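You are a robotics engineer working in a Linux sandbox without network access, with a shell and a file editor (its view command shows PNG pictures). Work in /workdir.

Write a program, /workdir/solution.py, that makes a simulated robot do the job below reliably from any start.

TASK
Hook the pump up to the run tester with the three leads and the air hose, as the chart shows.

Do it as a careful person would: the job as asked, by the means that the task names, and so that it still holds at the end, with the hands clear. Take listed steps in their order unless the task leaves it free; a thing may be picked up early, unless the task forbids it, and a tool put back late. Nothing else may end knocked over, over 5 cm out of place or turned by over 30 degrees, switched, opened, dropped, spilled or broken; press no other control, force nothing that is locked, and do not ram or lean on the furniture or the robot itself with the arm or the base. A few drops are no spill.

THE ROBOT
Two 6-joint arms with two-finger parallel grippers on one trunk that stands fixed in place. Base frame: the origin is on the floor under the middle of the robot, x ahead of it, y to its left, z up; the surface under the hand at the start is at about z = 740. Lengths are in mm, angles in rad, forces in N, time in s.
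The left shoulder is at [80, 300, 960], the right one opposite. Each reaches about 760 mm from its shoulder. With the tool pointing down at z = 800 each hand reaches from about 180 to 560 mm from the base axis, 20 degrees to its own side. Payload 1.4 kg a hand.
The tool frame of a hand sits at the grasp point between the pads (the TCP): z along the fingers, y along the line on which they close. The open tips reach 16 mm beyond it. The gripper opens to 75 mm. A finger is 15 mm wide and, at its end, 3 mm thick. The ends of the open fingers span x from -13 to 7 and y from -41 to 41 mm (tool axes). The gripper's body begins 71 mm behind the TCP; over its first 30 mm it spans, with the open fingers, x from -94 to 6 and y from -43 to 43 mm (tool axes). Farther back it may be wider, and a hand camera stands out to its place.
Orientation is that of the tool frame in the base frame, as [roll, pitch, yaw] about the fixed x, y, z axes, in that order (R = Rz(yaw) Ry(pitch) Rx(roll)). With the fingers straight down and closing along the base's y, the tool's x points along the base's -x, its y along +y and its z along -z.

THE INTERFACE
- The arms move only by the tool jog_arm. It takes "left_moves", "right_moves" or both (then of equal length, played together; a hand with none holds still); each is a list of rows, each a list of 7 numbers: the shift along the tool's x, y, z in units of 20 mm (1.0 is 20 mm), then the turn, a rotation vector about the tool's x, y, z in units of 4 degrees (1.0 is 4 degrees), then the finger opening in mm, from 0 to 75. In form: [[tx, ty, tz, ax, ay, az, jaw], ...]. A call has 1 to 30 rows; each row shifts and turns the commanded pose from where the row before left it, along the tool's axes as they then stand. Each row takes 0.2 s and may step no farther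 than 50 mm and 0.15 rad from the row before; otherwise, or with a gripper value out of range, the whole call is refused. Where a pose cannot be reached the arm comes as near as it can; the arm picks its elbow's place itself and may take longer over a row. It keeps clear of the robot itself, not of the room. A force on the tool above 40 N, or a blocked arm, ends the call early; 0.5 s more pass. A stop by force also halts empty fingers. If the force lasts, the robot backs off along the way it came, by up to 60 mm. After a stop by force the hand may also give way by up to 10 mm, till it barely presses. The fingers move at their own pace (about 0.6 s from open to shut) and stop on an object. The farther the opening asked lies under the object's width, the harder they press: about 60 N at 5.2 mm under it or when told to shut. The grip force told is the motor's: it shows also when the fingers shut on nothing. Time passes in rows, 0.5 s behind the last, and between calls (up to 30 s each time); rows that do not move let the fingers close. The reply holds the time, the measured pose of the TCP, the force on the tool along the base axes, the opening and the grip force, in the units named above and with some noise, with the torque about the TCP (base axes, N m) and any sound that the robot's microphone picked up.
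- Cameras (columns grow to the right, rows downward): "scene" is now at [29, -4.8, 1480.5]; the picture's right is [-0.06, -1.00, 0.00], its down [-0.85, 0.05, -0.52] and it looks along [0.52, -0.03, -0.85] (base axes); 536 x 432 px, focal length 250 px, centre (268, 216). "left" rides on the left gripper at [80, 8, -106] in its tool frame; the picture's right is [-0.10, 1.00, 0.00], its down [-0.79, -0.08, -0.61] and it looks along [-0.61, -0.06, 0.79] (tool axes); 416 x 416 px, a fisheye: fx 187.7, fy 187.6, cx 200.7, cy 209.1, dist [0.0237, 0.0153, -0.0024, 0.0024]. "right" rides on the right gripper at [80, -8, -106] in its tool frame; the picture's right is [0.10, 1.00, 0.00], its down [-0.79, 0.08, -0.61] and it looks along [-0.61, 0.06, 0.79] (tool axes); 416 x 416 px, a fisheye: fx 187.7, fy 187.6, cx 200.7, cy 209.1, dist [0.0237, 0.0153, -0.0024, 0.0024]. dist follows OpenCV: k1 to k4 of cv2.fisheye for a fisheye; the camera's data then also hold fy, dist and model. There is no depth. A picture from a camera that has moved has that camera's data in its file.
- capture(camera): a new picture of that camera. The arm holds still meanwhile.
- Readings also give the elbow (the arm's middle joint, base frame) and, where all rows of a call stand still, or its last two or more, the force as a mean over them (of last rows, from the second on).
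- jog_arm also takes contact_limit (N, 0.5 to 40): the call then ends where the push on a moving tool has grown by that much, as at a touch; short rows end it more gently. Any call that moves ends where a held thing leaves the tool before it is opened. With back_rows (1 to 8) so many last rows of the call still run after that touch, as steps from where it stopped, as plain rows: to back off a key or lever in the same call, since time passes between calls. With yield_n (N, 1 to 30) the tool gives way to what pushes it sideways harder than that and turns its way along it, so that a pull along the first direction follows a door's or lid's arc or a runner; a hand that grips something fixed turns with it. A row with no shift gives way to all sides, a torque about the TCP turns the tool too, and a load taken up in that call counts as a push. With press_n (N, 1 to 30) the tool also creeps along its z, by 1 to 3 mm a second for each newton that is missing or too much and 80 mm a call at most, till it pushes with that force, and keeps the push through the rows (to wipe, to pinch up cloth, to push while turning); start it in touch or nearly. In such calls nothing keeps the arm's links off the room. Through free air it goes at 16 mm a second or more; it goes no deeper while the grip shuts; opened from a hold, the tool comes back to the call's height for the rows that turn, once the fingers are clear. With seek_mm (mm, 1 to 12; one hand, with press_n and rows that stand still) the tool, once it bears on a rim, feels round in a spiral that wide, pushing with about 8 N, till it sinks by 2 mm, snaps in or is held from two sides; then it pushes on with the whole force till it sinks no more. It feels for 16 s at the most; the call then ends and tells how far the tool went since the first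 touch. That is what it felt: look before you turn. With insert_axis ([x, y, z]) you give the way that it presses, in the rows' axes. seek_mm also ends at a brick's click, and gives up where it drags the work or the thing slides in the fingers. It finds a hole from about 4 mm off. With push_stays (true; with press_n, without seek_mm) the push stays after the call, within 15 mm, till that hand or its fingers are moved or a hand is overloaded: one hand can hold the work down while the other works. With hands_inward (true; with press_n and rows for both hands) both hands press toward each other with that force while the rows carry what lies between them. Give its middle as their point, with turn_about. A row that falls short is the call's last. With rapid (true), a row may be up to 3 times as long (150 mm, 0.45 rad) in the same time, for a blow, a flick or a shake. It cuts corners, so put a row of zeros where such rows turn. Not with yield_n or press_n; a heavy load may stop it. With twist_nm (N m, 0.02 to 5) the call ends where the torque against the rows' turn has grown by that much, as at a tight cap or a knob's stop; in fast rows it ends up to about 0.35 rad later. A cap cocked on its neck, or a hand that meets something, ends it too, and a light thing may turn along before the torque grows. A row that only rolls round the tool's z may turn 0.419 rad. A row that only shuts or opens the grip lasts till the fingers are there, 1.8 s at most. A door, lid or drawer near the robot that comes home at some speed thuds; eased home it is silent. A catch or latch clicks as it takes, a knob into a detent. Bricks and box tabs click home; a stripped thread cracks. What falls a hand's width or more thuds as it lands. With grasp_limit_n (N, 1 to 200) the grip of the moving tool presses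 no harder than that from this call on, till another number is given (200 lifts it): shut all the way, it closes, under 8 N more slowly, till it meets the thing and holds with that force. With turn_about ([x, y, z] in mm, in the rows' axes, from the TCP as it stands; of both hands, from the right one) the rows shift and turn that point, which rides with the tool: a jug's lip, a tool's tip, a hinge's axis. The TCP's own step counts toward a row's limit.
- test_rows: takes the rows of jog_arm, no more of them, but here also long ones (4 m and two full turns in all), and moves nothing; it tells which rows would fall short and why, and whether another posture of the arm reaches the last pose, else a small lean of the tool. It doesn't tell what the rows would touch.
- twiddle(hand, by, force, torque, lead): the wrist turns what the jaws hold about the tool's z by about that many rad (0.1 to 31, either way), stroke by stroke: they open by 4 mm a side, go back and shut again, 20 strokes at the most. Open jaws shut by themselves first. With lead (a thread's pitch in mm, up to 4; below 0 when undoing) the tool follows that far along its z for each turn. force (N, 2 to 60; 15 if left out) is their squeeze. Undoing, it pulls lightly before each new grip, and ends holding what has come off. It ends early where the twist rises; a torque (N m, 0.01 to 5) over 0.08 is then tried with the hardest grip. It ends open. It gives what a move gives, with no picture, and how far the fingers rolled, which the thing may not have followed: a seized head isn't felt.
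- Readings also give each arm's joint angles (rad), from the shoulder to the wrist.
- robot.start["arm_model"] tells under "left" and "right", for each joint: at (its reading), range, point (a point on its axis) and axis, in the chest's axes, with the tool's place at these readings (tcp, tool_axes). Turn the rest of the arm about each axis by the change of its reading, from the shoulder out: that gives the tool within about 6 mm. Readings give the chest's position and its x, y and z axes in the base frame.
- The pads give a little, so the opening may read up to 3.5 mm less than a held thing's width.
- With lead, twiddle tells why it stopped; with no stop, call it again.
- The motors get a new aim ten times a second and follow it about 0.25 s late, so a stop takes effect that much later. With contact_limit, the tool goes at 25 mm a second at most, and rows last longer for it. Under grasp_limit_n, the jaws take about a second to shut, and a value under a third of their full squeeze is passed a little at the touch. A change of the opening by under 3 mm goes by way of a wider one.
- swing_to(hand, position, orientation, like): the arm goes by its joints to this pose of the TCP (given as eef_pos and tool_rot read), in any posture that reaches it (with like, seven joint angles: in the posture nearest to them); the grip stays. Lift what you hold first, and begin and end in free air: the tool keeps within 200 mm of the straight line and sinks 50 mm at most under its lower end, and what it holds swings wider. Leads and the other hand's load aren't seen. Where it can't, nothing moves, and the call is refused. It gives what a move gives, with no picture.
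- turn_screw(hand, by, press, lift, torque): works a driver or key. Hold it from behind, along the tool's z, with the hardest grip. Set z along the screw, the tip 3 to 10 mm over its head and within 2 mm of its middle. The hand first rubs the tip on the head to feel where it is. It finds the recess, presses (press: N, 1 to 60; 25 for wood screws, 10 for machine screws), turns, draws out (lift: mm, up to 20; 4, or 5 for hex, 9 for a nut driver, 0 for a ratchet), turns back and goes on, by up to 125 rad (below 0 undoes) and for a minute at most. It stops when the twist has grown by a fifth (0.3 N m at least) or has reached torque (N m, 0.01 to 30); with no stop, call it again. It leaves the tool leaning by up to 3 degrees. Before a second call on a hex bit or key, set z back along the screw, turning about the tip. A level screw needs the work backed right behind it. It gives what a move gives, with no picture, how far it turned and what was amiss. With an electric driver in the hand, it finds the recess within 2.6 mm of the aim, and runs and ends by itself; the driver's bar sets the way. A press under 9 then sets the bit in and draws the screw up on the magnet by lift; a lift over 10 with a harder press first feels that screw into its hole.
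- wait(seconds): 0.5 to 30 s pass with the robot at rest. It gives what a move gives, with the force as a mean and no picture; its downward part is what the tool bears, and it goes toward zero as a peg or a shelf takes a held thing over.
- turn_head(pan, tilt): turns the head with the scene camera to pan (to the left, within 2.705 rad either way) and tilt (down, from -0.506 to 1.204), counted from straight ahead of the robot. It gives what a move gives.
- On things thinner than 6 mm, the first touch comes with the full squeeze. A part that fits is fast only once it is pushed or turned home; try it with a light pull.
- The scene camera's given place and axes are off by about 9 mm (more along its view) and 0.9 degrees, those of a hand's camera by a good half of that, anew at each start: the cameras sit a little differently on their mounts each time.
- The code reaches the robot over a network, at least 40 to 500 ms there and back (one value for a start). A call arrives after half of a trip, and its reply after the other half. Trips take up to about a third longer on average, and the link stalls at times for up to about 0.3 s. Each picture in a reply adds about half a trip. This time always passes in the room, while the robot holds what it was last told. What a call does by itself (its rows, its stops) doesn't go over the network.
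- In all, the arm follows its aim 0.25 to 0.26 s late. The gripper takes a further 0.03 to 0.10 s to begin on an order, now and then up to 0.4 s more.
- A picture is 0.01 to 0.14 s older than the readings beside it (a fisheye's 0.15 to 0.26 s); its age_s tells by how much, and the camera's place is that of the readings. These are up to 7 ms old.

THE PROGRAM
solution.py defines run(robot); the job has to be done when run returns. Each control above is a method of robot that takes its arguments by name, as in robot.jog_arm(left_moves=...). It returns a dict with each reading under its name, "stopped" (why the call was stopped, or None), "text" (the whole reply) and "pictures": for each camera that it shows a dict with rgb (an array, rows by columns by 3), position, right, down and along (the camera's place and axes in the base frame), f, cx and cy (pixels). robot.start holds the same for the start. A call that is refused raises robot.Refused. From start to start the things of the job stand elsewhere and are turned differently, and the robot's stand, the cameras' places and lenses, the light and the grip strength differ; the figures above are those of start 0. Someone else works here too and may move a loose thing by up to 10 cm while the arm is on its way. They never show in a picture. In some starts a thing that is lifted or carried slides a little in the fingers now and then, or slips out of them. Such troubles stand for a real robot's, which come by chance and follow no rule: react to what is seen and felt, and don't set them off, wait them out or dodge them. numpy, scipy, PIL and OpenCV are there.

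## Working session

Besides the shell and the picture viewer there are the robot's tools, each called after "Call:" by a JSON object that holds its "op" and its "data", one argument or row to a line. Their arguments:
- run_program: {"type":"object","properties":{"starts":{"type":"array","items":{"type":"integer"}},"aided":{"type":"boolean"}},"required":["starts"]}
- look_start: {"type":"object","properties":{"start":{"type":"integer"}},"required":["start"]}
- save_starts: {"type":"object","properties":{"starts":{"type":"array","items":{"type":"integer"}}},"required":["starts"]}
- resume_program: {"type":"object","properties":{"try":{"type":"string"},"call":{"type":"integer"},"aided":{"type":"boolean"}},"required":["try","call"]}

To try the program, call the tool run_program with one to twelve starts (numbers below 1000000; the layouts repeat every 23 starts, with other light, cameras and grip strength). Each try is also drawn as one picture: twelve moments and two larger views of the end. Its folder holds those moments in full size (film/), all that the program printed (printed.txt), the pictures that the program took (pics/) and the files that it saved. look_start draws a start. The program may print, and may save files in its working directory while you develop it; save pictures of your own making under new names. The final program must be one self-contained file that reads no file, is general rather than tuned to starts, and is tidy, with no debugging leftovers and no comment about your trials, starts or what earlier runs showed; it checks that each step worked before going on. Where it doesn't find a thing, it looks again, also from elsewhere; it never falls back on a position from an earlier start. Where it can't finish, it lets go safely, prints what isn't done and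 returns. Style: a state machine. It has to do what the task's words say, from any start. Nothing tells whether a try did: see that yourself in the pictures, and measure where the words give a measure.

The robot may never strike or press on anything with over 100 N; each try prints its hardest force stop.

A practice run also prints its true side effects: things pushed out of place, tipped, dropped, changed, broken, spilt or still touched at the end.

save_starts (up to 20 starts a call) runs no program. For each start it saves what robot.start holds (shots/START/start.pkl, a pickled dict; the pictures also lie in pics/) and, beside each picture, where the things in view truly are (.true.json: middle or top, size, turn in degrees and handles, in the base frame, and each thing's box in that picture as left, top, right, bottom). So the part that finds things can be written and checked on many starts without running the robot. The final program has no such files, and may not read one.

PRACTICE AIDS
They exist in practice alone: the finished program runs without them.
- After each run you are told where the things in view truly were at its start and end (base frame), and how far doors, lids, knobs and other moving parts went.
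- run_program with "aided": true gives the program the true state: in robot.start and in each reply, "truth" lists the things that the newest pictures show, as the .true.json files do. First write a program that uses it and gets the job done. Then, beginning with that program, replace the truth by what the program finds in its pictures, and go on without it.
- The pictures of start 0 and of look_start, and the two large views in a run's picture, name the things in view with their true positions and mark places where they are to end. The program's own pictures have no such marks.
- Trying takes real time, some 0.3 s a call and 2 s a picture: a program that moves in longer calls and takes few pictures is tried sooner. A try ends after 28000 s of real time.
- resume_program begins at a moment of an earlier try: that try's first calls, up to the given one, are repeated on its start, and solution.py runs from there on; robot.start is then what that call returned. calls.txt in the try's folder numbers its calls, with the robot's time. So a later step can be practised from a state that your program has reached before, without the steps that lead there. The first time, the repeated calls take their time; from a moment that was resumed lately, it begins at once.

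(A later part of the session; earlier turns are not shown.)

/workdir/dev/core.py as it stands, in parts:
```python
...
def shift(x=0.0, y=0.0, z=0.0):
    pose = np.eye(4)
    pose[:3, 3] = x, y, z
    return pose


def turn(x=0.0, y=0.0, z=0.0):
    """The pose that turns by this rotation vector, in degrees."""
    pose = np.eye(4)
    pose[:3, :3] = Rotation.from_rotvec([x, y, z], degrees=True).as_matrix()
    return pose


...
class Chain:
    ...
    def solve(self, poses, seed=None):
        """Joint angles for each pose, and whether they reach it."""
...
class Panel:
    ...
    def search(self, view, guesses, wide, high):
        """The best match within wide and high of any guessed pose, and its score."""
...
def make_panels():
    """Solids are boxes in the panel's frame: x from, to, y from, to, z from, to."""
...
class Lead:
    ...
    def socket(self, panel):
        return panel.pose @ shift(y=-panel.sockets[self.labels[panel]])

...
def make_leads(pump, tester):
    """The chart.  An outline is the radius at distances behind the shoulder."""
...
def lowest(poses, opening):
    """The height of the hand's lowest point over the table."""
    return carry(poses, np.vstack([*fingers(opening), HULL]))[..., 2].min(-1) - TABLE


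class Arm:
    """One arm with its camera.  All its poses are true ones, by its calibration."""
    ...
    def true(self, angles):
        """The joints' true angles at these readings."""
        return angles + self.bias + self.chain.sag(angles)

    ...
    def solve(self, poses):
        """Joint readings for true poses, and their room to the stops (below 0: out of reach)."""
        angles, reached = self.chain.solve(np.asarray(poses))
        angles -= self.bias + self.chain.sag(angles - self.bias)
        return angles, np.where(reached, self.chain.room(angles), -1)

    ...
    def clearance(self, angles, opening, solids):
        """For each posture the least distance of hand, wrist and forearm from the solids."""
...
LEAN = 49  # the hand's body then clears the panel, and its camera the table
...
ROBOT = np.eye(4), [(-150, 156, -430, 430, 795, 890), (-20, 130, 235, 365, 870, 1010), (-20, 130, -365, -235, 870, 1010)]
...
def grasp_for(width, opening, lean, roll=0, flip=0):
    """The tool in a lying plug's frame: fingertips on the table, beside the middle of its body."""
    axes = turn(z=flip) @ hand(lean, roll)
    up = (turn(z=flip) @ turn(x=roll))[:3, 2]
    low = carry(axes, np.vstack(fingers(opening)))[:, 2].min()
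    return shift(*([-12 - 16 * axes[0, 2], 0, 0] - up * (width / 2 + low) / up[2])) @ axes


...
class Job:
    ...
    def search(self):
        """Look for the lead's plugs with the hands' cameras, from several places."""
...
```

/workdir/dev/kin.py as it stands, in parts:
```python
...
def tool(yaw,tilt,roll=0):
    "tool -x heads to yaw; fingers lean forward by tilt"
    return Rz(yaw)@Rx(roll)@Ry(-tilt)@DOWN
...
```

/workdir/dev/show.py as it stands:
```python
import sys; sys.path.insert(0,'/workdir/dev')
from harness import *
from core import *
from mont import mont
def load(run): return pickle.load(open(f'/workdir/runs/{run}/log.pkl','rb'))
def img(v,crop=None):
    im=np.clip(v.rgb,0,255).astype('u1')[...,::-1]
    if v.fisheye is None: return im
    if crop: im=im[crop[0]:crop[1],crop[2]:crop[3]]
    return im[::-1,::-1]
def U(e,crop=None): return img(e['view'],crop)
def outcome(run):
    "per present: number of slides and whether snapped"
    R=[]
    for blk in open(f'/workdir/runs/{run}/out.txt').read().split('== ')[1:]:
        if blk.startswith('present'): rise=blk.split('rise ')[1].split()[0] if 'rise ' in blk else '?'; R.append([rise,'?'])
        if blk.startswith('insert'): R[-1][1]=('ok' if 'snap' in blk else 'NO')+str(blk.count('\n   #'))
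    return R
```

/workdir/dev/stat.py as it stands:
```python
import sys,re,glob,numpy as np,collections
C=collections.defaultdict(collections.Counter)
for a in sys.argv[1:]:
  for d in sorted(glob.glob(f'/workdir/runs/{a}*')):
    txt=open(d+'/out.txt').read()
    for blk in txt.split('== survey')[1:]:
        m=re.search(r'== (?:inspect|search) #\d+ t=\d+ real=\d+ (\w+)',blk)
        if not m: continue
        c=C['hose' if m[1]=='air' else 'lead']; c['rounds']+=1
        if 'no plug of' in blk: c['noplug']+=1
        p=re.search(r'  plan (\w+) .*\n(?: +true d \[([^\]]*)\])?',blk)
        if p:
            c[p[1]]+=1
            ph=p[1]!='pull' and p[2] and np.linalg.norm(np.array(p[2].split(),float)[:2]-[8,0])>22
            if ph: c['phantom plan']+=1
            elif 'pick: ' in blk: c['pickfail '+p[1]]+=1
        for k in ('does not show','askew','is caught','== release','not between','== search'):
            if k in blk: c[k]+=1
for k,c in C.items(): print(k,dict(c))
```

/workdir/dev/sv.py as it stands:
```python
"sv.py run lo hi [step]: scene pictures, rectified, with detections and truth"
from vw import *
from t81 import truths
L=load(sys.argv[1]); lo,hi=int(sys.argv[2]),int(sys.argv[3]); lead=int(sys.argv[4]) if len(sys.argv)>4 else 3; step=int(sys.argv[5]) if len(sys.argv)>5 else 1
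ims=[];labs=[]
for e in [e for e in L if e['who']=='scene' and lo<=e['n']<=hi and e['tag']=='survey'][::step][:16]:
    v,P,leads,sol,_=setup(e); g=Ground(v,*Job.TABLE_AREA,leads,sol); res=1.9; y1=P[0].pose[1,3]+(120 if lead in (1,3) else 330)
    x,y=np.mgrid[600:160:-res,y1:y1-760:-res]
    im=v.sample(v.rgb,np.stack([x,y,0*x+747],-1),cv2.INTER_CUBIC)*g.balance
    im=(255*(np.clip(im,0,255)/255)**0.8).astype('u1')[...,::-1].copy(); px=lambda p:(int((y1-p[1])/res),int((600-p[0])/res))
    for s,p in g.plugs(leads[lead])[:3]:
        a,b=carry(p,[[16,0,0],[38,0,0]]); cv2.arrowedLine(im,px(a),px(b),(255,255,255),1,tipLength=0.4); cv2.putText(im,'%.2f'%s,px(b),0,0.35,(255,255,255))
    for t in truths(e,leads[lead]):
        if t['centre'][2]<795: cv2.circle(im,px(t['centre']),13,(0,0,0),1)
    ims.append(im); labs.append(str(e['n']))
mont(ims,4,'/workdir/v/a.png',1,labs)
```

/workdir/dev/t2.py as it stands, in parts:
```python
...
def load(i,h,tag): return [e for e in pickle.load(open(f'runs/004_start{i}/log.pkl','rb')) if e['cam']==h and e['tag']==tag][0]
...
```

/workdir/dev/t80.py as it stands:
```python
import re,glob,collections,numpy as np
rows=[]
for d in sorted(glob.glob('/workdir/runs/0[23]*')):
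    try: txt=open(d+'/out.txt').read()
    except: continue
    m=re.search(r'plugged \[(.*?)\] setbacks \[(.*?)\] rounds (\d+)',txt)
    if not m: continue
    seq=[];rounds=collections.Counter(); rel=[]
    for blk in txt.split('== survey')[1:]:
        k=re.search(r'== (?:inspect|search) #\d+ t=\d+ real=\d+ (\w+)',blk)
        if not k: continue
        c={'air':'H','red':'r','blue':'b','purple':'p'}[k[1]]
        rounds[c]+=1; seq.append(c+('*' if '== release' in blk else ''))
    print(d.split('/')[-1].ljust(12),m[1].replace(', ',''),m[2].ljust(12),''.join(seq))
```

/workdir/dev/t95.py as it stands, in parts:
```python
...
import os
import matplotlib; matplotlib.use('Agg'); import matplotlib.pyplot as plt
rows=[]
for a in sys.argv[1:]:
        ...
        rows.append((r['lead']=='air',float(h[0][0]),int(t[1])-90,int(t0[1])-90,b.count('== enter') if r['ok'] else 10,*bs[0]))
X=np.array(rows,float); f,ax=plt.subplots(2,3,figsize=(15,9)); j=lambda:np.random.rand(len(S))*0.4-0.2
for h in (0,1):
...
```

View /workdir/v/a.png

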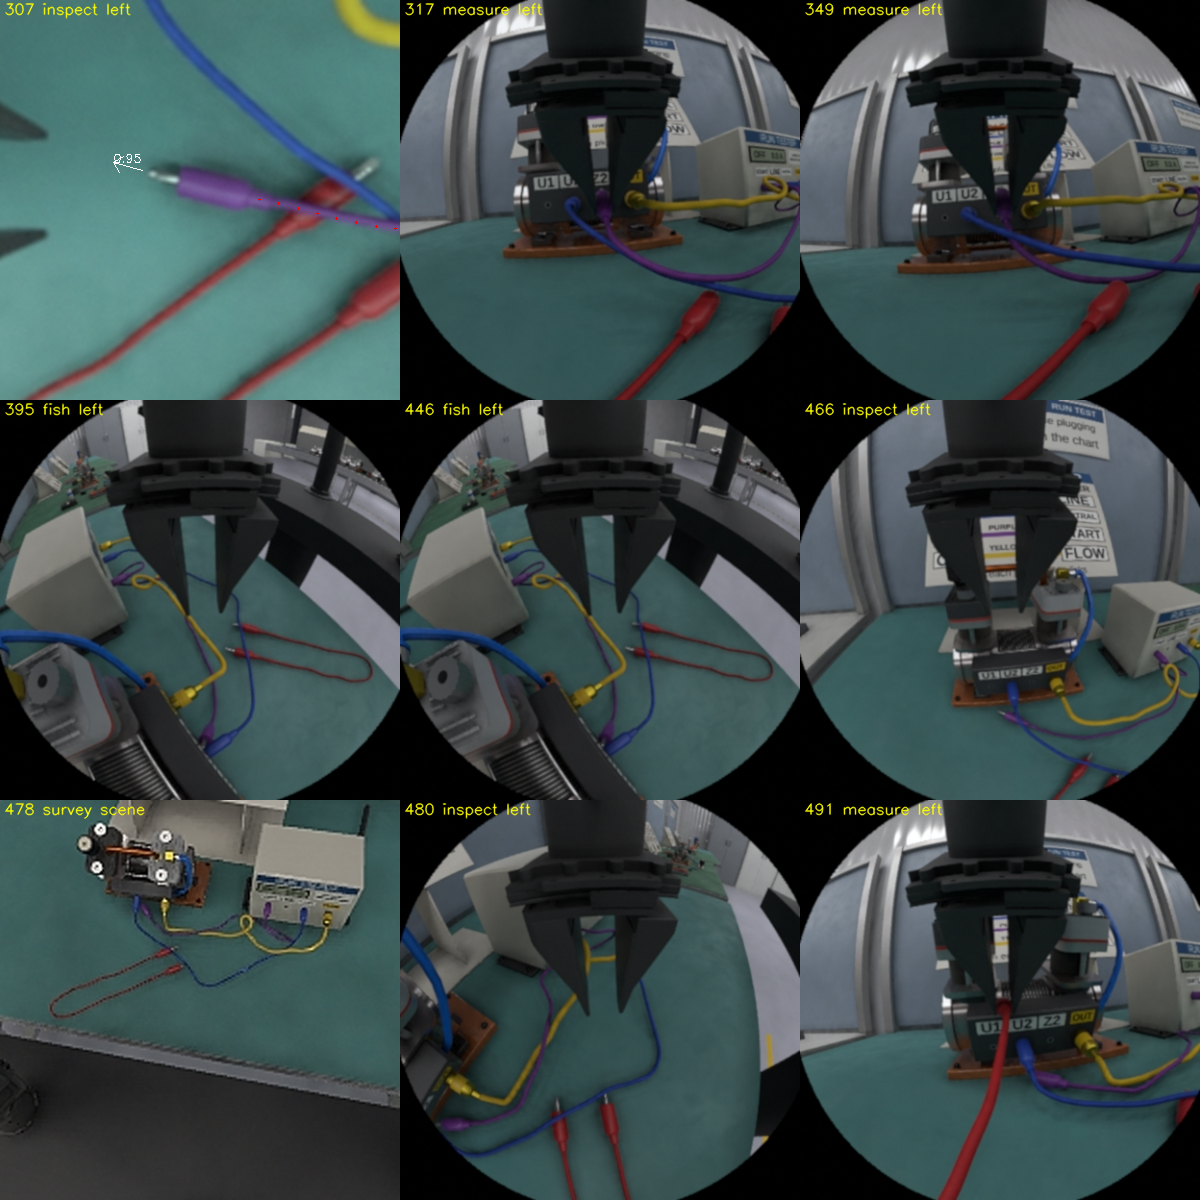

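```bash
cd /workdir/dev; python3 - <<'E'
s=open('t95.py').read().replace("import matplotlib; matplotlib.use('Agg'); import matplotlib.pyplot as plt\n","")
s=s[:s.index('X=np.array')]+'''X=np.array(rows,float); np.set_printoptions(suppress=True,linewidth=200,precision=1)
for h in (0,1):
    S=X[X[:,0]==h]; print('hose' if h else 'lead'); b=[-90,-20,-14,-9,-5,-2,2,5,9,14,90]
    for lo,hi in zip(b,b[1:]):
        m=(S[:,2]>=lo)&(S[:,2]<hi)
        if m.any(): print(f' tilt<{hi}',m.sum(),'z',np.percentile(S[m,1],[10,50,90]),'lying',np.percentile(S[m,3],[10,50,90]),'tries',np.bincount(S[m,4].astype(int),minlength=11)[1:])
'''
open('t95.py','w').write(s)
E
python3 t95.py 027 028 029 031 032 033 034; python3 stat.py 034; python3 t80.py | tail -12; python3 brief.py 034_start127 034_start120 | cut -c1-170
```

```text
lead
 tilt<-20 4 z [2.7 3.2 3.4] lying [-26.  -24.  -21.3] tries [0 0 0 0 0 0 0 0 0 4]
 tilt<-14 8 z [2.9 3.2 6. ] lying [-23.3 -20.  -18.7] tries [0 1 0 1 5 0 0 0 0 1]
 tilt<-9 7 z [1.1 2.  3.8] lying [-25.6 -20.  -13.8] tries [0 1 2 3 1 0 0 0 0 0]
 tilt<-5 7 z [-1.1  0.8  1.3] lying [-13.4  -8.   -5.6] tries [1 2 3 1 0 0 0 0 0 0]
 tilt<-2 9 z [-1.6 -0.8  0. ] lying [-5.6 -4.  -1.6] tries [9 0 0 0 0 0 0 0 0 0]
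 tilt<2 273 z [-2.7 -1.5 -1. ] lying [0. 0. 0.] tries [259   8   1   0   2   0   0   0   0   3]
 tilt<5 28 z [-2.3 -1.2 -0.4] lying [0. 0. 2.] tries [27  0  0  0  1  0  0  0  0  0]
 tilt<9 6 z [-1.9 -0.8  0.5] lying [6.5 8.  8.5] tries [2 0 0 1 0 2 1 0 0 0]
 tilt<14 2 z [-3.5 -2.4 -1.3] lying [3.4 5.  6.6] tries [0 0 0 0 0 0 1 0 0 1]
 tilt<90 3 z [-2.7 -2.5 -1.5] lying [-7.2  0.   0. ] tries [0 0 0 0 0 0 0 0 0 3]
hose
 tilt<-20 3 z [1.2 1.2 2.2] lying [-28.2 -25.  -23.4] tries [0 0 0 0 1 0 0 0 0 2]
 tilt<-14 7 z [-0.3  1.   3.7] lying [-27. -19. -19.] tries [0 1 0 1 2 0 1 0 0 2]
 tilt<-9 6 z [0.1 1.5 2.9] lying [-17.  -12.5 -10. ] tries [0 0 4 0 1 0 0 0 0 1]
 tilt<-5 3 z [-2.1 -1.5 -0.3] lying [-15.6 -10.   -7.6] tries [1 0 2 0 0 0 0 0 0 0]
 tilt<-2 5 z [-0.9 -0.5  0.3] lying [-11.   -5.   -2.8] tries [4 0 1 0 0 0 0 0 0 0]
 tilt<2 120 z [-3.2 -2.5 -1.5] lying [0. 0. 0.] tries [114   1   0   0   0   1   0   0   0   4]
 tilt<5 4 z [-2.1 -1.6 -0.6] lying [-13.1   4.    5. ] tries [3 0 0 0 0 0 0 1 0 0]
 tilt<9 4 z [-2.9 -2.3  1.9] lying [-11.8   6.    7.7] tries [1 0 0 0 0 0 0 1 0 2]
lead {'rounds': 186, 'pull': 31, 'move': 63, 'plug': 88, '== release': 70, 'phantom plan': 14, 'not between': 4, 'pickfail pull': 5, '== search': 5, 'is caught': 7, 'askew': 5, 'noplug': 4, 'pickfail plug': 4, 'pickfail move': 4}
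hose {'rounds': 100, 'plug': 28, '== release': 24, 'move': 46, 'phantom plan': 5, 'noplug': 4, 'pickfail plug': 3, 'pull': 22, 'is caught': 8, 'pickfail pull': 2, '== search': 10, 'pickfail move': 2, 'askew': 1}
034_start120 2222 0, 0, 0, 7   bbb*b*p*p*H*HHHHHHHHHHHHHHHHr*r*HHH*
034_start122 2222 0, 0, 0, 1   HH*HHHHHHHHHH*pp*pp*r*rr*bb*bb*
034_start123 2222 0, 0, 0, 4   p*p*r*rr*HH*HHHHHH*bb*bb*
034_start125 2222 0, 0, 0, 0   pbb*b*p*p*HH*HH*rrr*rr*
034_start126 0111 10, 0, 11, 4 bb*b*H*HH*pp*ppppprppprr*rrprprrrrrrprrrrrrrrrrrrrrrrrrrrHHHH
034_start127 2222 0, 2, 7, 2   HpppppppHH*HHHHHHHHHH*rrr*r*bb*bb*pp*p*
034_start128 2222 1, 0, 0, 1   H*HpHHH*p*p*b*bb*rr*rrrr*
034_start129 2222 0, 1, 0, 0   bpH*HHHHH*r*r*p*pp*bb*b*
034_start130 2222 0, 0, 0, 0   pH*HHHHHHH*p*pp*b*bbb*rr*rr*
034_start131 2222 0, 4, 0, 1   p*p*H*HHHHHHHH*rr*rr*b*bbbbbbb*
034_start134 2222 1, 0, 0, 0   HHpH*HH*rr*rr*ppppp*pp*bb*bb*
034_start137 2222 0, 3, 0, 0   HpH*H*p*p*r*rr*b*bbbbbbbbbb*
##### 034_start127
#58 hose move R135 (490,-124,118) l-20>(394,-420,0) o14
#76 purp plug L7 (566,382,-76)>Z2 !! pick: the fingers came down on something
#88 purp move L49 (566,382,-76) l20>(422,245,60) !! pick: the fingers came down on something
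#97 purp plug L54 (566,383,-76)>Z2 !! pick: the fingers came down on something
#109 purp move L82 (618,400,-70) l25>(450,245,-30) o11 !! lay_down: no free way PUT_DOWN
#129 purp move L94 (566,382,-76) l20>(422,245,60) !! pick: the fingers came down on something
#139 purp move L121 (614,420,-75) l25>(450,280,-30) !! pick: the fingers shut to 0.0 mm
#154 purp move L166 (607,417,-79) l25>(450,280,-30) !! pick: the fingers shut to 0.0 mm
#169 hose move R77 (417,-135,68)>(422,70,60) o14
#186 hose plug R-5 (425,68,75)>FLOW o14 OK15
#212 SEARCH FISH pull R204 (314,-271,122) l0>(366,-385,122) !! pick: the fingers came down on something
#235 SEARCH FISH pull R146 (342,-210,77) l25>(310,-35,77) o5
#264 hose pull L115 (324,-49,52) l-25>(338,70,52) o4
#282 hose move R40 (299,18,-149) l0>(394,105,-30) o14
#300 hose pull R101 (382,168,105) l25>(282,-35,105) o4
#320 hose pull L116 (282,-42,98) l-25>(338,70,98) o5
#339 hose pull L151 (305,68,94) l-25>(310,-210,94) o4 !! lay_down: the cable is caught PUT_DOWN
#359 hose pull R97 (269,-182,121) l0>(478,-350,121) o3
#379 hose move R53 (481,-396,-110) l0>(394,105,-30) o14
#398 hose plug L-7 (397,105,-21)>OUT o14 OK15
#422 red move L45 (381,337,-124) l20>(394,280,60) o11
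#443 red move L34 (321,381,118) l0>(394,420,30) o11
#471 red plug L-9 (399,301,-35)>U1 o12 OK15
#495 red plug L1 (391,418,45)>LINE o11 OK12
#517 blue pull L98 (422,37,54) l0>(282,70,54) o2 !! lay_down: the cable is caught PUT_DOWN
#536 blue plug R1 (424,-34,89)>NEUTRAL o11 OK12
#562 blue move L227 (373,55,54) l25>(422,245,30) o11 !! lay_down: the cable is caught PUT_DOWN
#580 SEARCH blue plug L-8 (383,52,43)>U2 o11 OK15
#605 purp pull L103 (545,467,104) l0>(366,385,104) o2
#622 purp plug L-7 (599,416,-54)>Z2 o11 OK22
#649 purp plug L-0 (396,328,60)>START o11 OK12
#671 VERIFY !! All eight plugs are home. !! real 1354 t 1812 calls 678 pics 117 plugged [2, 2, 2, 2] setbacks [0, 2, 7, 2] rounds 32
##### 034_start120
#56 blue pull R414 (501,-192,69)>(310,140,69) o0
#78 blue move L86 (521,-29,-27)>(478,70,30) o11
#96 blue plug L-9 (463,141,18)>U2 o11 OK15
#121 blue plug R-3 (489,61,-1)>NEUTRAL o11 miss0(-8,-0,-6) miss0(-2,1,-2) miss0(4,-2,-4) miss0(1,-0,-6) z-3.8/p-10 OK0
#197 purp plug L-8 (480,374,-57)>Z2 o10 OK15
#222 purp plug L-1 (449,353,29)>START o11 OK12
#244 hose plug R-5 (342,-29,117)>FLOW o14 OK15
#271 hose move R84 (380,-9,110) l0>(338,-315,-60) o14
#289 hose move R66 (292,-273,-46) l0>(338,-315,-60) o15
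#305 hose move R63 (295,-230,-42) l0>(394,-280,-60) o14
#322 hose move R75 (394,-185,-124) l0>(394,-280,-60) o14
#340 hose !! inspect: no plug of the air hose lies here hose (404,-200,-33) R
#346 hose move R255 (373,-225,-85) l0>(394,-280,-60) o14
#369 hose move R73 (355,-169,-153) l0>(394,-280,-60) o14
#387 hose move R71 (373,-285,-57) l0>(338,-315,-60) o15
#405 hose move R307 (338,-178,-149) l0>(394,-280,-60) o15
#426 hose plug L-7 (418,-256,-89)>OUT !! pick: the fingers came down on something
#443 hose plug L38 (419,-257,-90)>OUT !! pick: the fingers came down on something
#461 hose move R78 (419,-257,-91) l0>(338,-315,-60) o15
#478 hose pull R205 (380,-192,60) l0>(338,-70,60) o4 !! lay_down: the cable is caught PUT_DOWN
#498 hose pull R107 (410,-66,28) l25>(366,-280,28) o5 !! lay_down: the cable is caught PUT_DOWN
#517 SEARCH FISH pull R435 (383,-185,45) l0>(338,-105,45) !! pick: the fingers came down on something
#541 SEARCH hose !! inspect: no plug of the air hose lies here hose (352,-268,-105) R
#564 red plug L-9 (401,248,-82)>U1 o11 OK12
#587 red plug L0 (357,241,-81)>LINE o11 OK12
#611 SEARCH FISH pull R353 (326,-184,163) l-25>(422,-35,163) o4
#640 hose move R137 (363,-113,-169) l-49>(338,0,-60) o14
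#659 hose plug L-1 (317,14,-83)>OUT o13 z-5.8/p-16 OK15
#688 VERIFY RESEAT REGRIP OK15
#705 VERIFY !! All eight plugs are home. !! real 1312 t 1825 calls 712 pics 121 plugged [2, 2, 2, 2] setbacks [0, 0, 0, 7] rounds 30
```

```bash
cd /workdir/dev; python3 brief.py 034_start122 034_start130 034_start131 034_start129 034_start123 034_start128| grep -E "###|hose|FISH" | cut -c1-150; python3 sv.py 034_start120 240 560
```

```text
##### 034_start122
#58 hose move L103 (505,-72,102) l-49>(422,0,60) o14
#75 hose plug R-5 (482,-77,34)>FLOW o13 OK12
#102 hose move R41 (409,-24,79) l25>(450,140,30) o15
#121 hose move L40 (444,142,70) l25>(422,175,30) o14
#141 hose move R94 (415,161,82) l25>(450,140,30) o14
#160 hose pull L95 (420,83,75) l0>(310,35,75) o4
#178 hose move R40 (330,83,94) l25>(450,140,30) o14
#196 hose move R135 (445,143,68) l25>(422,175,30) o14
#216 hose move R99 (418,177,78) l25>(450,140,30) o14 !! lift: the cable is caught PUT_DOWN
#237 hose pull L140 (405,115,84) l0>(310,35,84) o5
#254 hose move R85 (322,82,92) l25>(450,140,30) o14
#273 hose plug L16 (445,142,67)>OUT o14 OK15
##### 034_start130
#77 hose plug R-5 (304,-19,92)>FLOW o14 OK15
#102 hose pull R101 (352,-79,99) l0>(282,-175,99) o4
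#119 hose move R103 (229,-140,156) l20>(394,-35,-60) o14
#136 hose move R82 (348,14,173) l0>(394,105,-30) o15
#158 hose move L101 (388,72,-107) l25>(422,70,-30) o14
#176 hose pull L106 (294,12,37) l0>(282,-140,37) o3
#195 hose move R97 (268,-115,71) l25>(422,70,-30) o14
#212 hose plug L-4 (419,70,-27)>OUT o14 OK15
##### 034_start131
#105 hose plug R-5 (345,-31,73)>FLOW o13 OK15
#130 hose move R111 (391,-41,79)>(394,210,60) o14
#148 hose move R162 (403,205,75) l25>(422,105,60) !! pick: the fingers came down on something
#161 hose pull R153 (353,68,63) l25>(394,-35,63) o5
#179 hose pull L172 (351,4,67) l0>(282,-70,67) o5
#196 hose move R94 (310,8,90)>(394,210,60) o14
#214 hose move L200 (400,204,80) l0>(394,175,60) o14
#234 hose move L187 (396,173,68) l25>(338,175,-60) o14
#255 hose plug L-6 (339,179,-58)>OUT o14 OK15
##### 034_start129
#102 hose plug R-3 (418,14,75)>FLOW o14 OK15
#128 hose move L75 (377,44,67) l0>(338,210,-60) o14
#147 hose move L53 (310,255,-32) l25>(422,210,-30) <passed its limit> o14
#163 hose move L101 (416,198,-54) l0>(394,70,-60) o14
#180 hose move L97 (380,73,-69) l25>(422,245,-30) o14
#198 hose plug L-8 (420,249,-42)>OUT o14 OK15
##### 034_start123
#171 hose move L78 (342,-108,118) l-25>(338,175,60) o14
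#188 hose plug R-7 (336,182,60)>FLOW o13 OK18
#214 hose !! inspect: no plug of the air hose lies here hose (335,-191,19) R
#219 SEARCH hose move R113 (416,-63,52)>(422,-420,30) o15 !! lay_down: the cable is caught PUT_DOWN
#245 SEARCH hose plug R271 (440,-126,49)>OUT !! pick: the fingers came down on something
#261 SEARCH hose move R278 (441,-125,50)>(422,-420,30) !! pick: the fingers came down on something
#277 SEARCH hose pull R191 (327,-252,46) l25>(450,-385,46) o5
#298 hose plug R5 (488,-278,16)>OUT o14 OK15
##### 034_start128
#54 hose plug R27 (505,-121,92)>FLOW o13 OK15
#79 hose plug L82 (486,-165,-57)>OUT o14 !! measure: the plug sits too far askew aside(394,105,-60)
#120 hose move L46 (255,160,-126) l25>(450,175,30) o14
#138 hose move R79 (440,165,-82) l-49>(338,105,-60) o14
#156 hose plug L-5 (330,112,-52)>OUT o13 OK15
```

View /workdir/v/a.png

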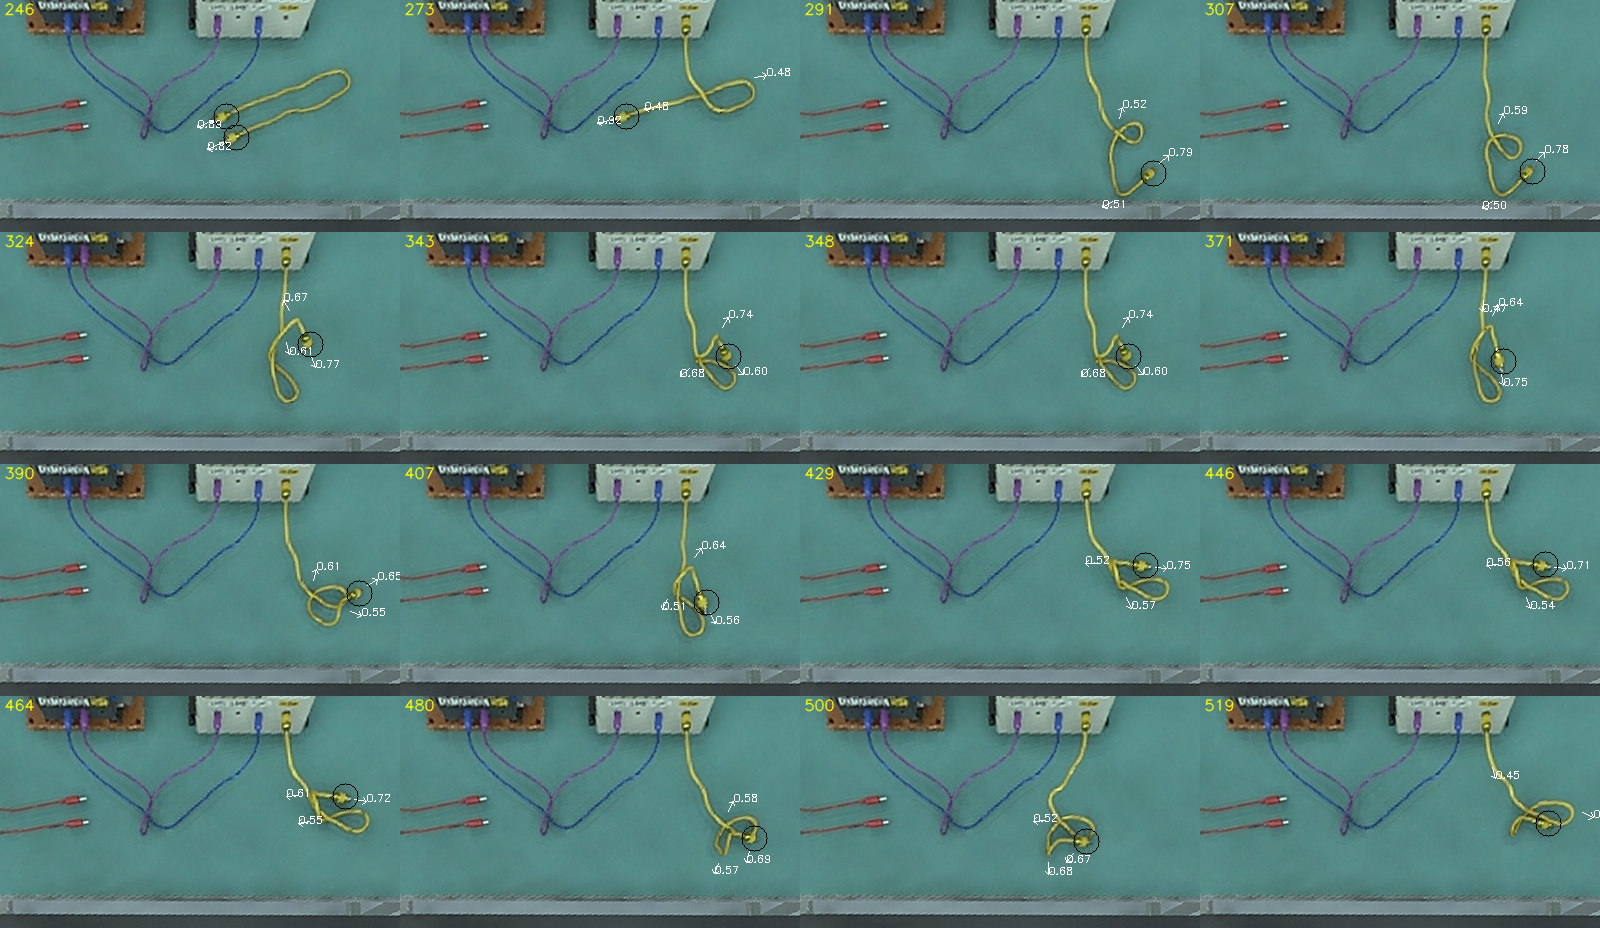

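```bash
cd /workdir/dev; cat > t96.py <<'E'
from harness import *
from core import *
import glob
st=pickle.load(open(sorted(glob.glob('/workdir/shots/*/start.pkl'))[0],'rb'))
class R: start=st
arms=[Arm(R,n) for n in ('left','right')]; P=make_panels(); leads=make_leads(*P); grasp=grasp_for(16,24,LEAN)
np.set_printoptions(precision=2)
for x in (483,533):
  for py in (122,172,222,272):
    P[0].pose=shift(x,py+50,800); P[1].pose=shift(x,py-240,802)
    sol=[ROBOT,*((p.pose,p.solids) for p in P),*[(l.socket(p),[(-38,0,-8,8,-8,8)]) for l in leads[:3] for p in P]]
    out=[]
    for roll in (0,20,40,55,70,90):
        pose=leads[3].socket(P[0])@turn(x=roll)@grasp; a=arms[1]
        q,room=a.solve([shift(20,0,20)@pose,pose])
        out.append(f"{roll}: room {room[0]:.2f}/{room[1]:.2f} elb {q[1,2]:.2f} clr {a.clearance(q[1:],20,sol)[0]:.0f} low {lowest(pose,20):.0f}")
    print(x,py-38,' | '.join(out))
print(a.chain.point, a.chain.tool[:3,3])
import json
for f in sorted(glob.glob('/workdir/shots/*/pics/*scene*.true.json'),key=lambda f:int(f.split('/')[3]))[:23]:
    T=json.load(open(f)); T=T if isinstance(T,list) else T.get('things',T)
    print(f.split('/')[3],[(t['centre'][:2],t.get('yaw')) for t in T if t['name'] in('hose plug',)],[t['centre'][:2] for t in T if 'finished' in t['name']])
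E
python3 t96.py; grep -h -A1 "== calibrate" ../runs/03[134]*/out.txt | head -0; for d in ../runs/0{27,29,31,33,34}_*; do s=${d##*start}; echo -n "$((s%23)):"; grep -m1 -oP "^  left \d+ \[.*?\] \[\K\S+ \S+" $d/out.txt; done | sort -n -u -t: -k1,1 | tr '\n' ';'
```

```text
483 84 0: room 0.92/0.90 elb 1.42 clr 6 low 52 | 20: room 1.14/1.12 elb 1.75 clr 7 low 48 | 40: room 1.01/0.92 elb 1.97 clr 7 low 46 | 55: room 0.69/0.59 elb 2.07 clr 7 low 44 | 70: room 0.36/0.26 elb 2.10 clr 7 low 33 | 90: room -0.03/-0.12 elb 2.00 clr 7 low 14
483 134 0: room 0.60/0.73 elb 1.08 clr 6 low 52 | 20: room 1.07/1.07 elb 1.51 clr 7 low 48 | 40: room 1.07/1.03 elb 1.78 clr 7 low 46 | 55: room 0.79/0.70 elb 1.90 clr 7 low 44 | 70: room 0.47/0.37 elb 1.94 clr 7 low 33 | 90: room 0.09/0.00 elb 1.85 clr 7 low 14
483 184 0: room -1.00/0.04 elb 0.39 clr 6 low 52 | 20: room 0.75/0.86 elb 1.21 clr 7 low 48 | 40: room 1.03/1.01 elb 1.55 clr 7 low 46 | 55: room 0.89/0.83 elb 1.69 clr 7 low 44 | 70: room 0.59/0.50 elb 1.75 clr 7 low 33 | 90: room 0.22/0.14 elb 1.66 clr 7 low 14
483 234 0: room -1.00/-1.00 elb 0.20 clr 26 low 52 | 20: room 0.17/0.40 elb 0.75 clr 7 low 48 | 40: room 0.82/0.91 elb 1.26 clr 7 low 46 | 55: room 0.86/0.85 elb 1.45 clr 7 low 44 | 70: room 0.71/0.65 elb 1.52 clr 7 low 33 | 90: room 0.36/0.29 elb 1.44 clr 7 low 14
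533 84 0: room 0.71/0.85 elb 1.20 clr 6 low 52 | 20: room 1.09/1.17 elb 1.55 clr 7 low 48 | 40: room 1.11/1.02 elb 1.78 clr 7 low 46 | 55: room 0.81/0.71 elb 1.88 clr 7 low 44 | 70: room 0.50/0.40 elb 1.90 clr 7 low 33 | 90: room 0.12/0.04 elb 1.81 clr 7 low 14
533 134 0: room 0.15/0.42 elb 0.77 clr 6 low 52 | 20: room 0.82/0.94 elb 1.29 clr 7 low 48 | 40: room 1.11/1.09 elb 1.58 clr 7 low 46 | 55: room 0.90/0.81 elb 1.70 clr 7 low 44 | 70: room 0.59/0.50 elb 1.74 clr 7 low 33 | 90: room 0.23/0.15 elb 1.65 clr 7 low 14
533 184 0: room -1.00/-1.00 elb 0.20 clr 20 low 52 | 20: room 0.40/0.58 elb 0.93 clr 7 low 48 | 40: room 0.88/0.98 elb 1.33 clr 7 low 46 | 55: room 0.92/0.91 elb 1.49 clr 7 low 44 | 70: room 0.71/0.62 elb 1.54 clr 7 low 33 | 90: room 0.36/0.28 elb 1.46 clr 7 low 14
533 234 0: room -1.00/-1.00 elb 0.70 clr 51 low 52 | 20: room -1.00/-1.00 elb 0.20 clr -12 low 48 | 40: room 0.51/0.65 elb 1.00 clr 7 low 46 | 55: room 0.77/0.87 elb 1.22 clr 7 low 44 | 70: room 0.73/0.72 elb 1.30 clr 7 low 33 | 90: room 0.49/0.44 elb 1.21 clr 7 low 14
[[  60.2 -299.9  919.2]
 [  80.2 -299.8  960.1]
 [ 201.  -299.3 1194.8]
 [ 442.7 -298.2 1122.8]
 [ 482.2 -298.1 1048.8]
 [ 442.8 -298.4 1013.5]] [ 398.8 -299.3  882.5]
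0 [([352.0, -159.0], -3.0), ([396.0, -162.0], -3.0)] [[587.0, 72.0]]
1 [([331.0, 21.0], 12.0), ([374.0, 30.0], 12.0)] [[587.0, 272.0]]
2 [([349.0, -123.0], 13.0), ([392.0, -113.0], 13.0)] []
3 [([462.0, -200.0], -41.0), ([497.0, -227.0], -36.0)] [[587.0, 122.0]]
4 [([289.0, -109.0], -5.0), ([335.0, -114.0], -2.0)] [[537.0, 122.0]]
5 [([339.0, -47.0], 26.0), ([379.0, -27.0], 25.0)] [[587.0, 222.0]]
6 [([342.0, -92.0], 15.0), ([385.0, -78.0], 15.0)] [[537.0, 172.0]]
7 [([464.0, -89.0], 11.0), ([508.0, -80.0], 11.0)] [[587.0, 222.0]]
8 [([349.0, -102.0], 30.0), ([387.0, -80.0], 30.0)] [[537.0, 172.0]]
9 [([406.0, -94.0], -40.0), ([443.0, -120.0], -36.0)] [[537.0, 222.0]]
10 [([329.0, -57.0], 9.0), ([373.0, -51.0], 9.0)] []
11 [([349.0, -54.0], 7.0), ([393.0, -49.0], 7.0)] [[587.0, 222.0]]
12 [([463.0, -157.0], 26.0), ([503.0, -138.0], 26.0)] []
13 [([469.0, -138.0], 0.0), ([513.0, -138.0], 0.0)] [[587.0, 272.0]]
14 [([368.0, 7.0], -18.0), ([410.0, -6.0], -18.0)] [[587.0, 272.0]]
15 [([318.0, -31.0], 1.0), ([363.0, -30.0], 1.0)] [[587.0, 222.0]]
16 [([336.0, -40.0], -18.0), ([380.0, -51.0], -15.0)] [[537.0, 222.0]]
17 [([340.0, -89.0], -21.0), ([381.0, -105.0], -22.0)] [[537.0, 172.0]]
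18 [([362.0, -181.0], -4.0), ([406.0, -184.0], -4.0)] [[587.0, 72.0]]
19 [([472.0, -147.0], -7.0), ([517.0, -148.0], 0.0)] [[587.0, 122.0]]
20 [([351.0, -88.0], 22.0), ([391.0, -71.0], 22.0)] [[537.0, 172.0]]
21 [([362.0, 38.0], -2.0), ([406.0, 36.0], -2.0)] [[587.0, 272.0]]
22 [([444.0, -192.0], 8.0), ([488.0, -186.0], 8.0)] [[587.0, 122.0]]
2:533.0 168.8;3:529.6 165.5;4:484.2 172.1;5:526.6 283.8;6:470.3 224.3;7:532.4 270.2;8:487.8 208.7;9:493.8 273.7;10:521.8 228.1;11:535.1 270.5;12:515.5 272.4;13:522.9 325.9;14:525.1 326.7;15:515.2 271.5;16:482.9 271.3;17:483.4 224.5;18:542.9 123.2;19:524.8 177.4;20:485.3 230.0;21:535.1 314.6;22:544.9 183.2;
```

```bash
cd /workdir/dev; python3 - <<'E'
import re,glob,numpy as np
M=[]
for d in sorted(glob.glob('/workdir/runs/03[1-4]*')):
    for b in open(d+'/out.txt').read().split('== measure')[1:]:
        b=b.split('\n==')[0]; m=re.findall(r'match (\S+)',b); e=re.search(r'\] d \[([^\]]*)\]',b)
        if m and e: M.append((max(map(float,m)),np.linalg.norm(np.array(e[1].split(),float)).round(1),d[-12:],b[:6]))
A=[m for m in M if '126' not in m[2]]; print(len(A),sorted(A)[:14]); print(sorted(A,key=lambda m:-m[1])[:6]); print([m[:2] for m in M if '126' in m[2]][18:50])
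E
awk '/^== survey #76 /,/^== survey #139/' ../runs/034_start127/out.txt | cut -c1-190 | grep -v "^== \(survey\|get_clear\|inspect\)"; python3 vw.py 034_start127 79,560,380 81 81,560,380,100 
```

```text
484 [(0.42, np.float64(0.0), '034_start125', ' #369 '), (0.73, np.float64(2.1), '033_start108', ' #480 '), (0.76, np.float64(2.5), '033_start108', ' #518 '), (0.77, np.float64(1.1), '034_start131', ' #471 '), (0.77, np.float64(3.1), '034_start127', ' #661 '), (0.79, np.float64(1.8), '034_start130', ' #455 '), (0.79, np.float64(2.1), '034_start130', ' #468 '), (0.79, np.float64(2.2), '034_start131', ' #561 '), (0.79, np.float64(2.8), '034_start128', ' #407 '), (0.79, np.float64(4.5), '/031_start79', ' #430 '), (0.79, np.float64(4.5), '034_start120', ' #600 '), (0.8, np.float64(2.1), '/031_start81', ' #543 '), (0.8, np.float64(4.5), '033_start102', ' #803 '), (0.81, np.float64(1.6), '033_start107', ' #463 ')]
[(0.88, np.float64(5.2), '034_start120', ' #234 '), (0.9, np.float64(5.1), '033_start102', ' #231 '), (0.84, np.float64(5.1), '033_start103', ' #460 '), (0.88, np.float64(4.9), '033_start103', ' #249 '), (0.94, np.float64(4.8), '/033_start97', ' #117 '), (0.82, np.float64(4.6), '033_start102', ' #817 ')]
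[(-0.1, np.float64(0.0)), (-0.09, np.float64(0.0)), (0.95, np.float64(0.0)), (0.78, np.float64(0.0)), (0.95, np.float64(0.0)), (0.95, np.float64(0.0)), (0.92, np.float64(0.0)), (0.95, np.float64(0.0)), (0.96, np.float64(0.0)), (0.95, np.float64(0.0)), (0.77, np.float64(0.0)), (0.96, np.float64(0.0)), (0.95, np.float64(0.0)), (0.92, np.float64(0.0)), (0.8, np.float64(3.0)), (0.84, np.float64(0.0)), (0.93, np.float64(0.0)), (0.95, np.float64(0.0)), (0.9, np.float64(0.0)), (0.79, np.float64(0.0)), (0.92, np.float64(0.0)), (0.83, np.float64(0.0)), (0.82, np.float64(0.0)), (0.51, np.float64(0.0)), (-0.04, np.float64(0.0)), (0.07, np.float64(0.0)), (0.14, np.float64(0.0)), (0.0, np.float64(0.0)), (-0.05, np.float64(0.0)), (0.05, np.float64(0.0)), (0.08, np.float64(0.0)), (0.05, np.float64(0.0))]
  aim purple lead [568.7 386.9 746.5 | -76.0 0.0 0.0] left
  plan plug left cost 7 plug [566.7 382.5 746.5 | -76.0 0.0 0.0] open 28.0 lean 49 gx -24.1 -> Z2
   true d [11.2 -0.1 -0.5] z 746.0 yaw 14.0 tilt 90
== pick #80 t=182 real=115 purple lead
   came [-2.4 -2.8  0.2]
   came [2.2 1.4 3.8]
   came [-6.8 -3.  -5.7]
   < 86 jog_arm {'contact_limit': 7} ["stopped in row 2 (left hand): the force on the tool changed by as much as was asked; the commanded pose now lies on the row's line, as far along as the
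   < 87 jog_arm {'contact_limit': 7} ["stopped in row 2 (left hand): the force on the tool changed by as much as was asked; the commanded pose now lies on the row's line, as far along as the
  touch [-3.  -1.1 13.7] [ 0.7 -0.  -0.4]
pick: the fingers came down on something
  aim purple lead [568.7 386.9 746.5 | -76.0 0.0 0.0] left
  plan move left cost 49 plug [566.7 382.3 746.5 | -76.0 0.0 0.0] open 27.0 lean 20 gx -17.5 -> [422.0 245.0 746.5 | 60.0 0.0 0.0]
   true d [11.2  0.1 -0.5] z 746.0 yaw 14.0 tilt 90
== pick #92 t=217 real=130 purple lead
   came [-0.4 -1.3  0.8]
   < 95 jog_arm {'contact_limit': 7} ["stopped in row 2 (left hand): the force on the tool changed by as much as was asked; the commanded pose now lies on the row's line, as far along as the
   < 96 jog_arm {'contact_limit': 7} ["stopped in row 2 (left hand): the force on the tool changed by as much as was asked; the commanded pose now lies on the row's line, as far along as the
  touch [-2.1 -2.8 15.3] [-0.6  0.3  0.1]
pick: the fingers came down on something
  aim purple lead [568.7 386.7 746.5 | -76.0 0.0 0.0] left
  plan plug left cost 54 plug [566.7 383.3 746.5 | -76.0 0.0 0.0] open 28.0 lean 49 gx -24.1 -> Z2
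   true d [11.2 -0.9 -0.5] z 746.0 yaw 14.0 tilt 90
== pick #101 t=236 real=140 purple lead
   came [-15.6  -7.2   1.1]
   came [11.7  4.1 -3.1]
   came [0.1 0.9 9.4]
   < 107 jog_arm {'contact_limit': 7} ["stopped in row 4 (left hand): the force on the tool changed by as much as was asked; the commanded pose now lies on the row's line, as far along as th
   < 108 jog_arm {'contact_limit': 7} ["stopped in row 3 (left hand): the force on the tool changed by as much as was asked; the commanded pose now lies on the row's line, as far along as th
  touch [-4.4 -3.3 11.9] [ 0.8 -0.4 -0.8]
pick: the fingers came down on something
  aim purple lead [568.7 386.9 746.5 | -76.0 0.0 0.0] left
  plan move left cost 82 plug [618.5 400.3 746.5 | -70.0 0.0 0.0] open 27.0 lean 25 gx -18.8 -> [450.0 245.0 746.5 | -30.0 0.0 0.0]
   true d [ 3.6 -3.6 -0.5] z 746.0 yaw 20.0 tilt 90
== pick #115 t=275 real=160 purple lead
   came [-0.1 -0.1 -0. ]
   < 119 jog_arm {'contact_limit': 7} ["stopped in row 5 (left hand): the force on the tool changed by as much as was asked; the commanded pose now lies on the row's line, as far along as th
   < 120 jog_arm {'contact_limit': 7} ["stopped in row 6 (left hand): the force on the tool changed by as much as was asked; the commanded pose now lies on the row's line, as far along as th
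  touch [-4.6 -1.9  3.5] [ 0.8 -0.2 -0.4]
  pressed [-10.9  -1.3  -2.5]
  grip (0,) 10.8 60.2 [-11.8  -2.4  -2.5] [-0.5, -1.3, 3.3]
  opening 10.8 grasp [-18.8 -4.9 15.2 | 171.8 23.7 160.3]
== lift #122 t=293 real=168 purple lead
== lay_down #124 t=298 real=172 purple lead
lay_down: no free way
== put_down #124 t=298 real=172 purple lead
   < 127 jog_arm {'contact_limit': 7} ["stopped in row 8 (left hand): the force on the tool changed by as much as was asked; the commanded pose now lies on the row's line, as far along as th
  touch [0.9 0.9 2.8] [-0.5  0.1  0.4]
  aim purple lead [568.7 386.5 746.5 | -76.0 0.0 0.0] left
  plan move left cost 94 plug [566.7 382.9 746.5 | -76.0 0.0 0.0] open 27.0 lean 20 gx -17.5 -> [422.0 245.0 746.5 | 60.0 0.0 0.0]
   true d [11.2 -0.5 -0.5] z 746.0 yaw 14.0 tilt 90
== pick #133 t=317 real=186 purple lead
   came [-1.3 -2.4  0.5]
   came [0.6 0.5 2.5]
   < 137 jog_arm {'contact_limit': 7} ["stopped in row 4 (left hand): the force on the tool changed by as much as was asked; the commanded pose now lies on the row's line, as far along as th
   < 138 jog_arm {'contact_limit': 7} ["stopped in row 2 (left hand): the force on the tool changed by as much as was asked; the commanded pose now lies on the row's line, as far along as th
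  touch [-0.5 -1.1  9.3] [-0.3 -0.1  0.1]
pick: the fingers came down on something
80 inspect left eye [556. 399. 920.] [(np.float64(0.96), '[566.7 382.5 746.5 | -76.0 0.0 0.0]'), (np.float64(0.92), '[610.7 397.1 746.5 | -71.0 0.0 0.0]')]
80 inspect left eye [556. 399. 920.] [(np.float64(0.96), '[566.7 382.5 746.5 | -76.0 0.0 0.0]'), (np.float64(0.92), '[610.7 397.1 746.5 | -71.0 0.0 0.0]')]
```

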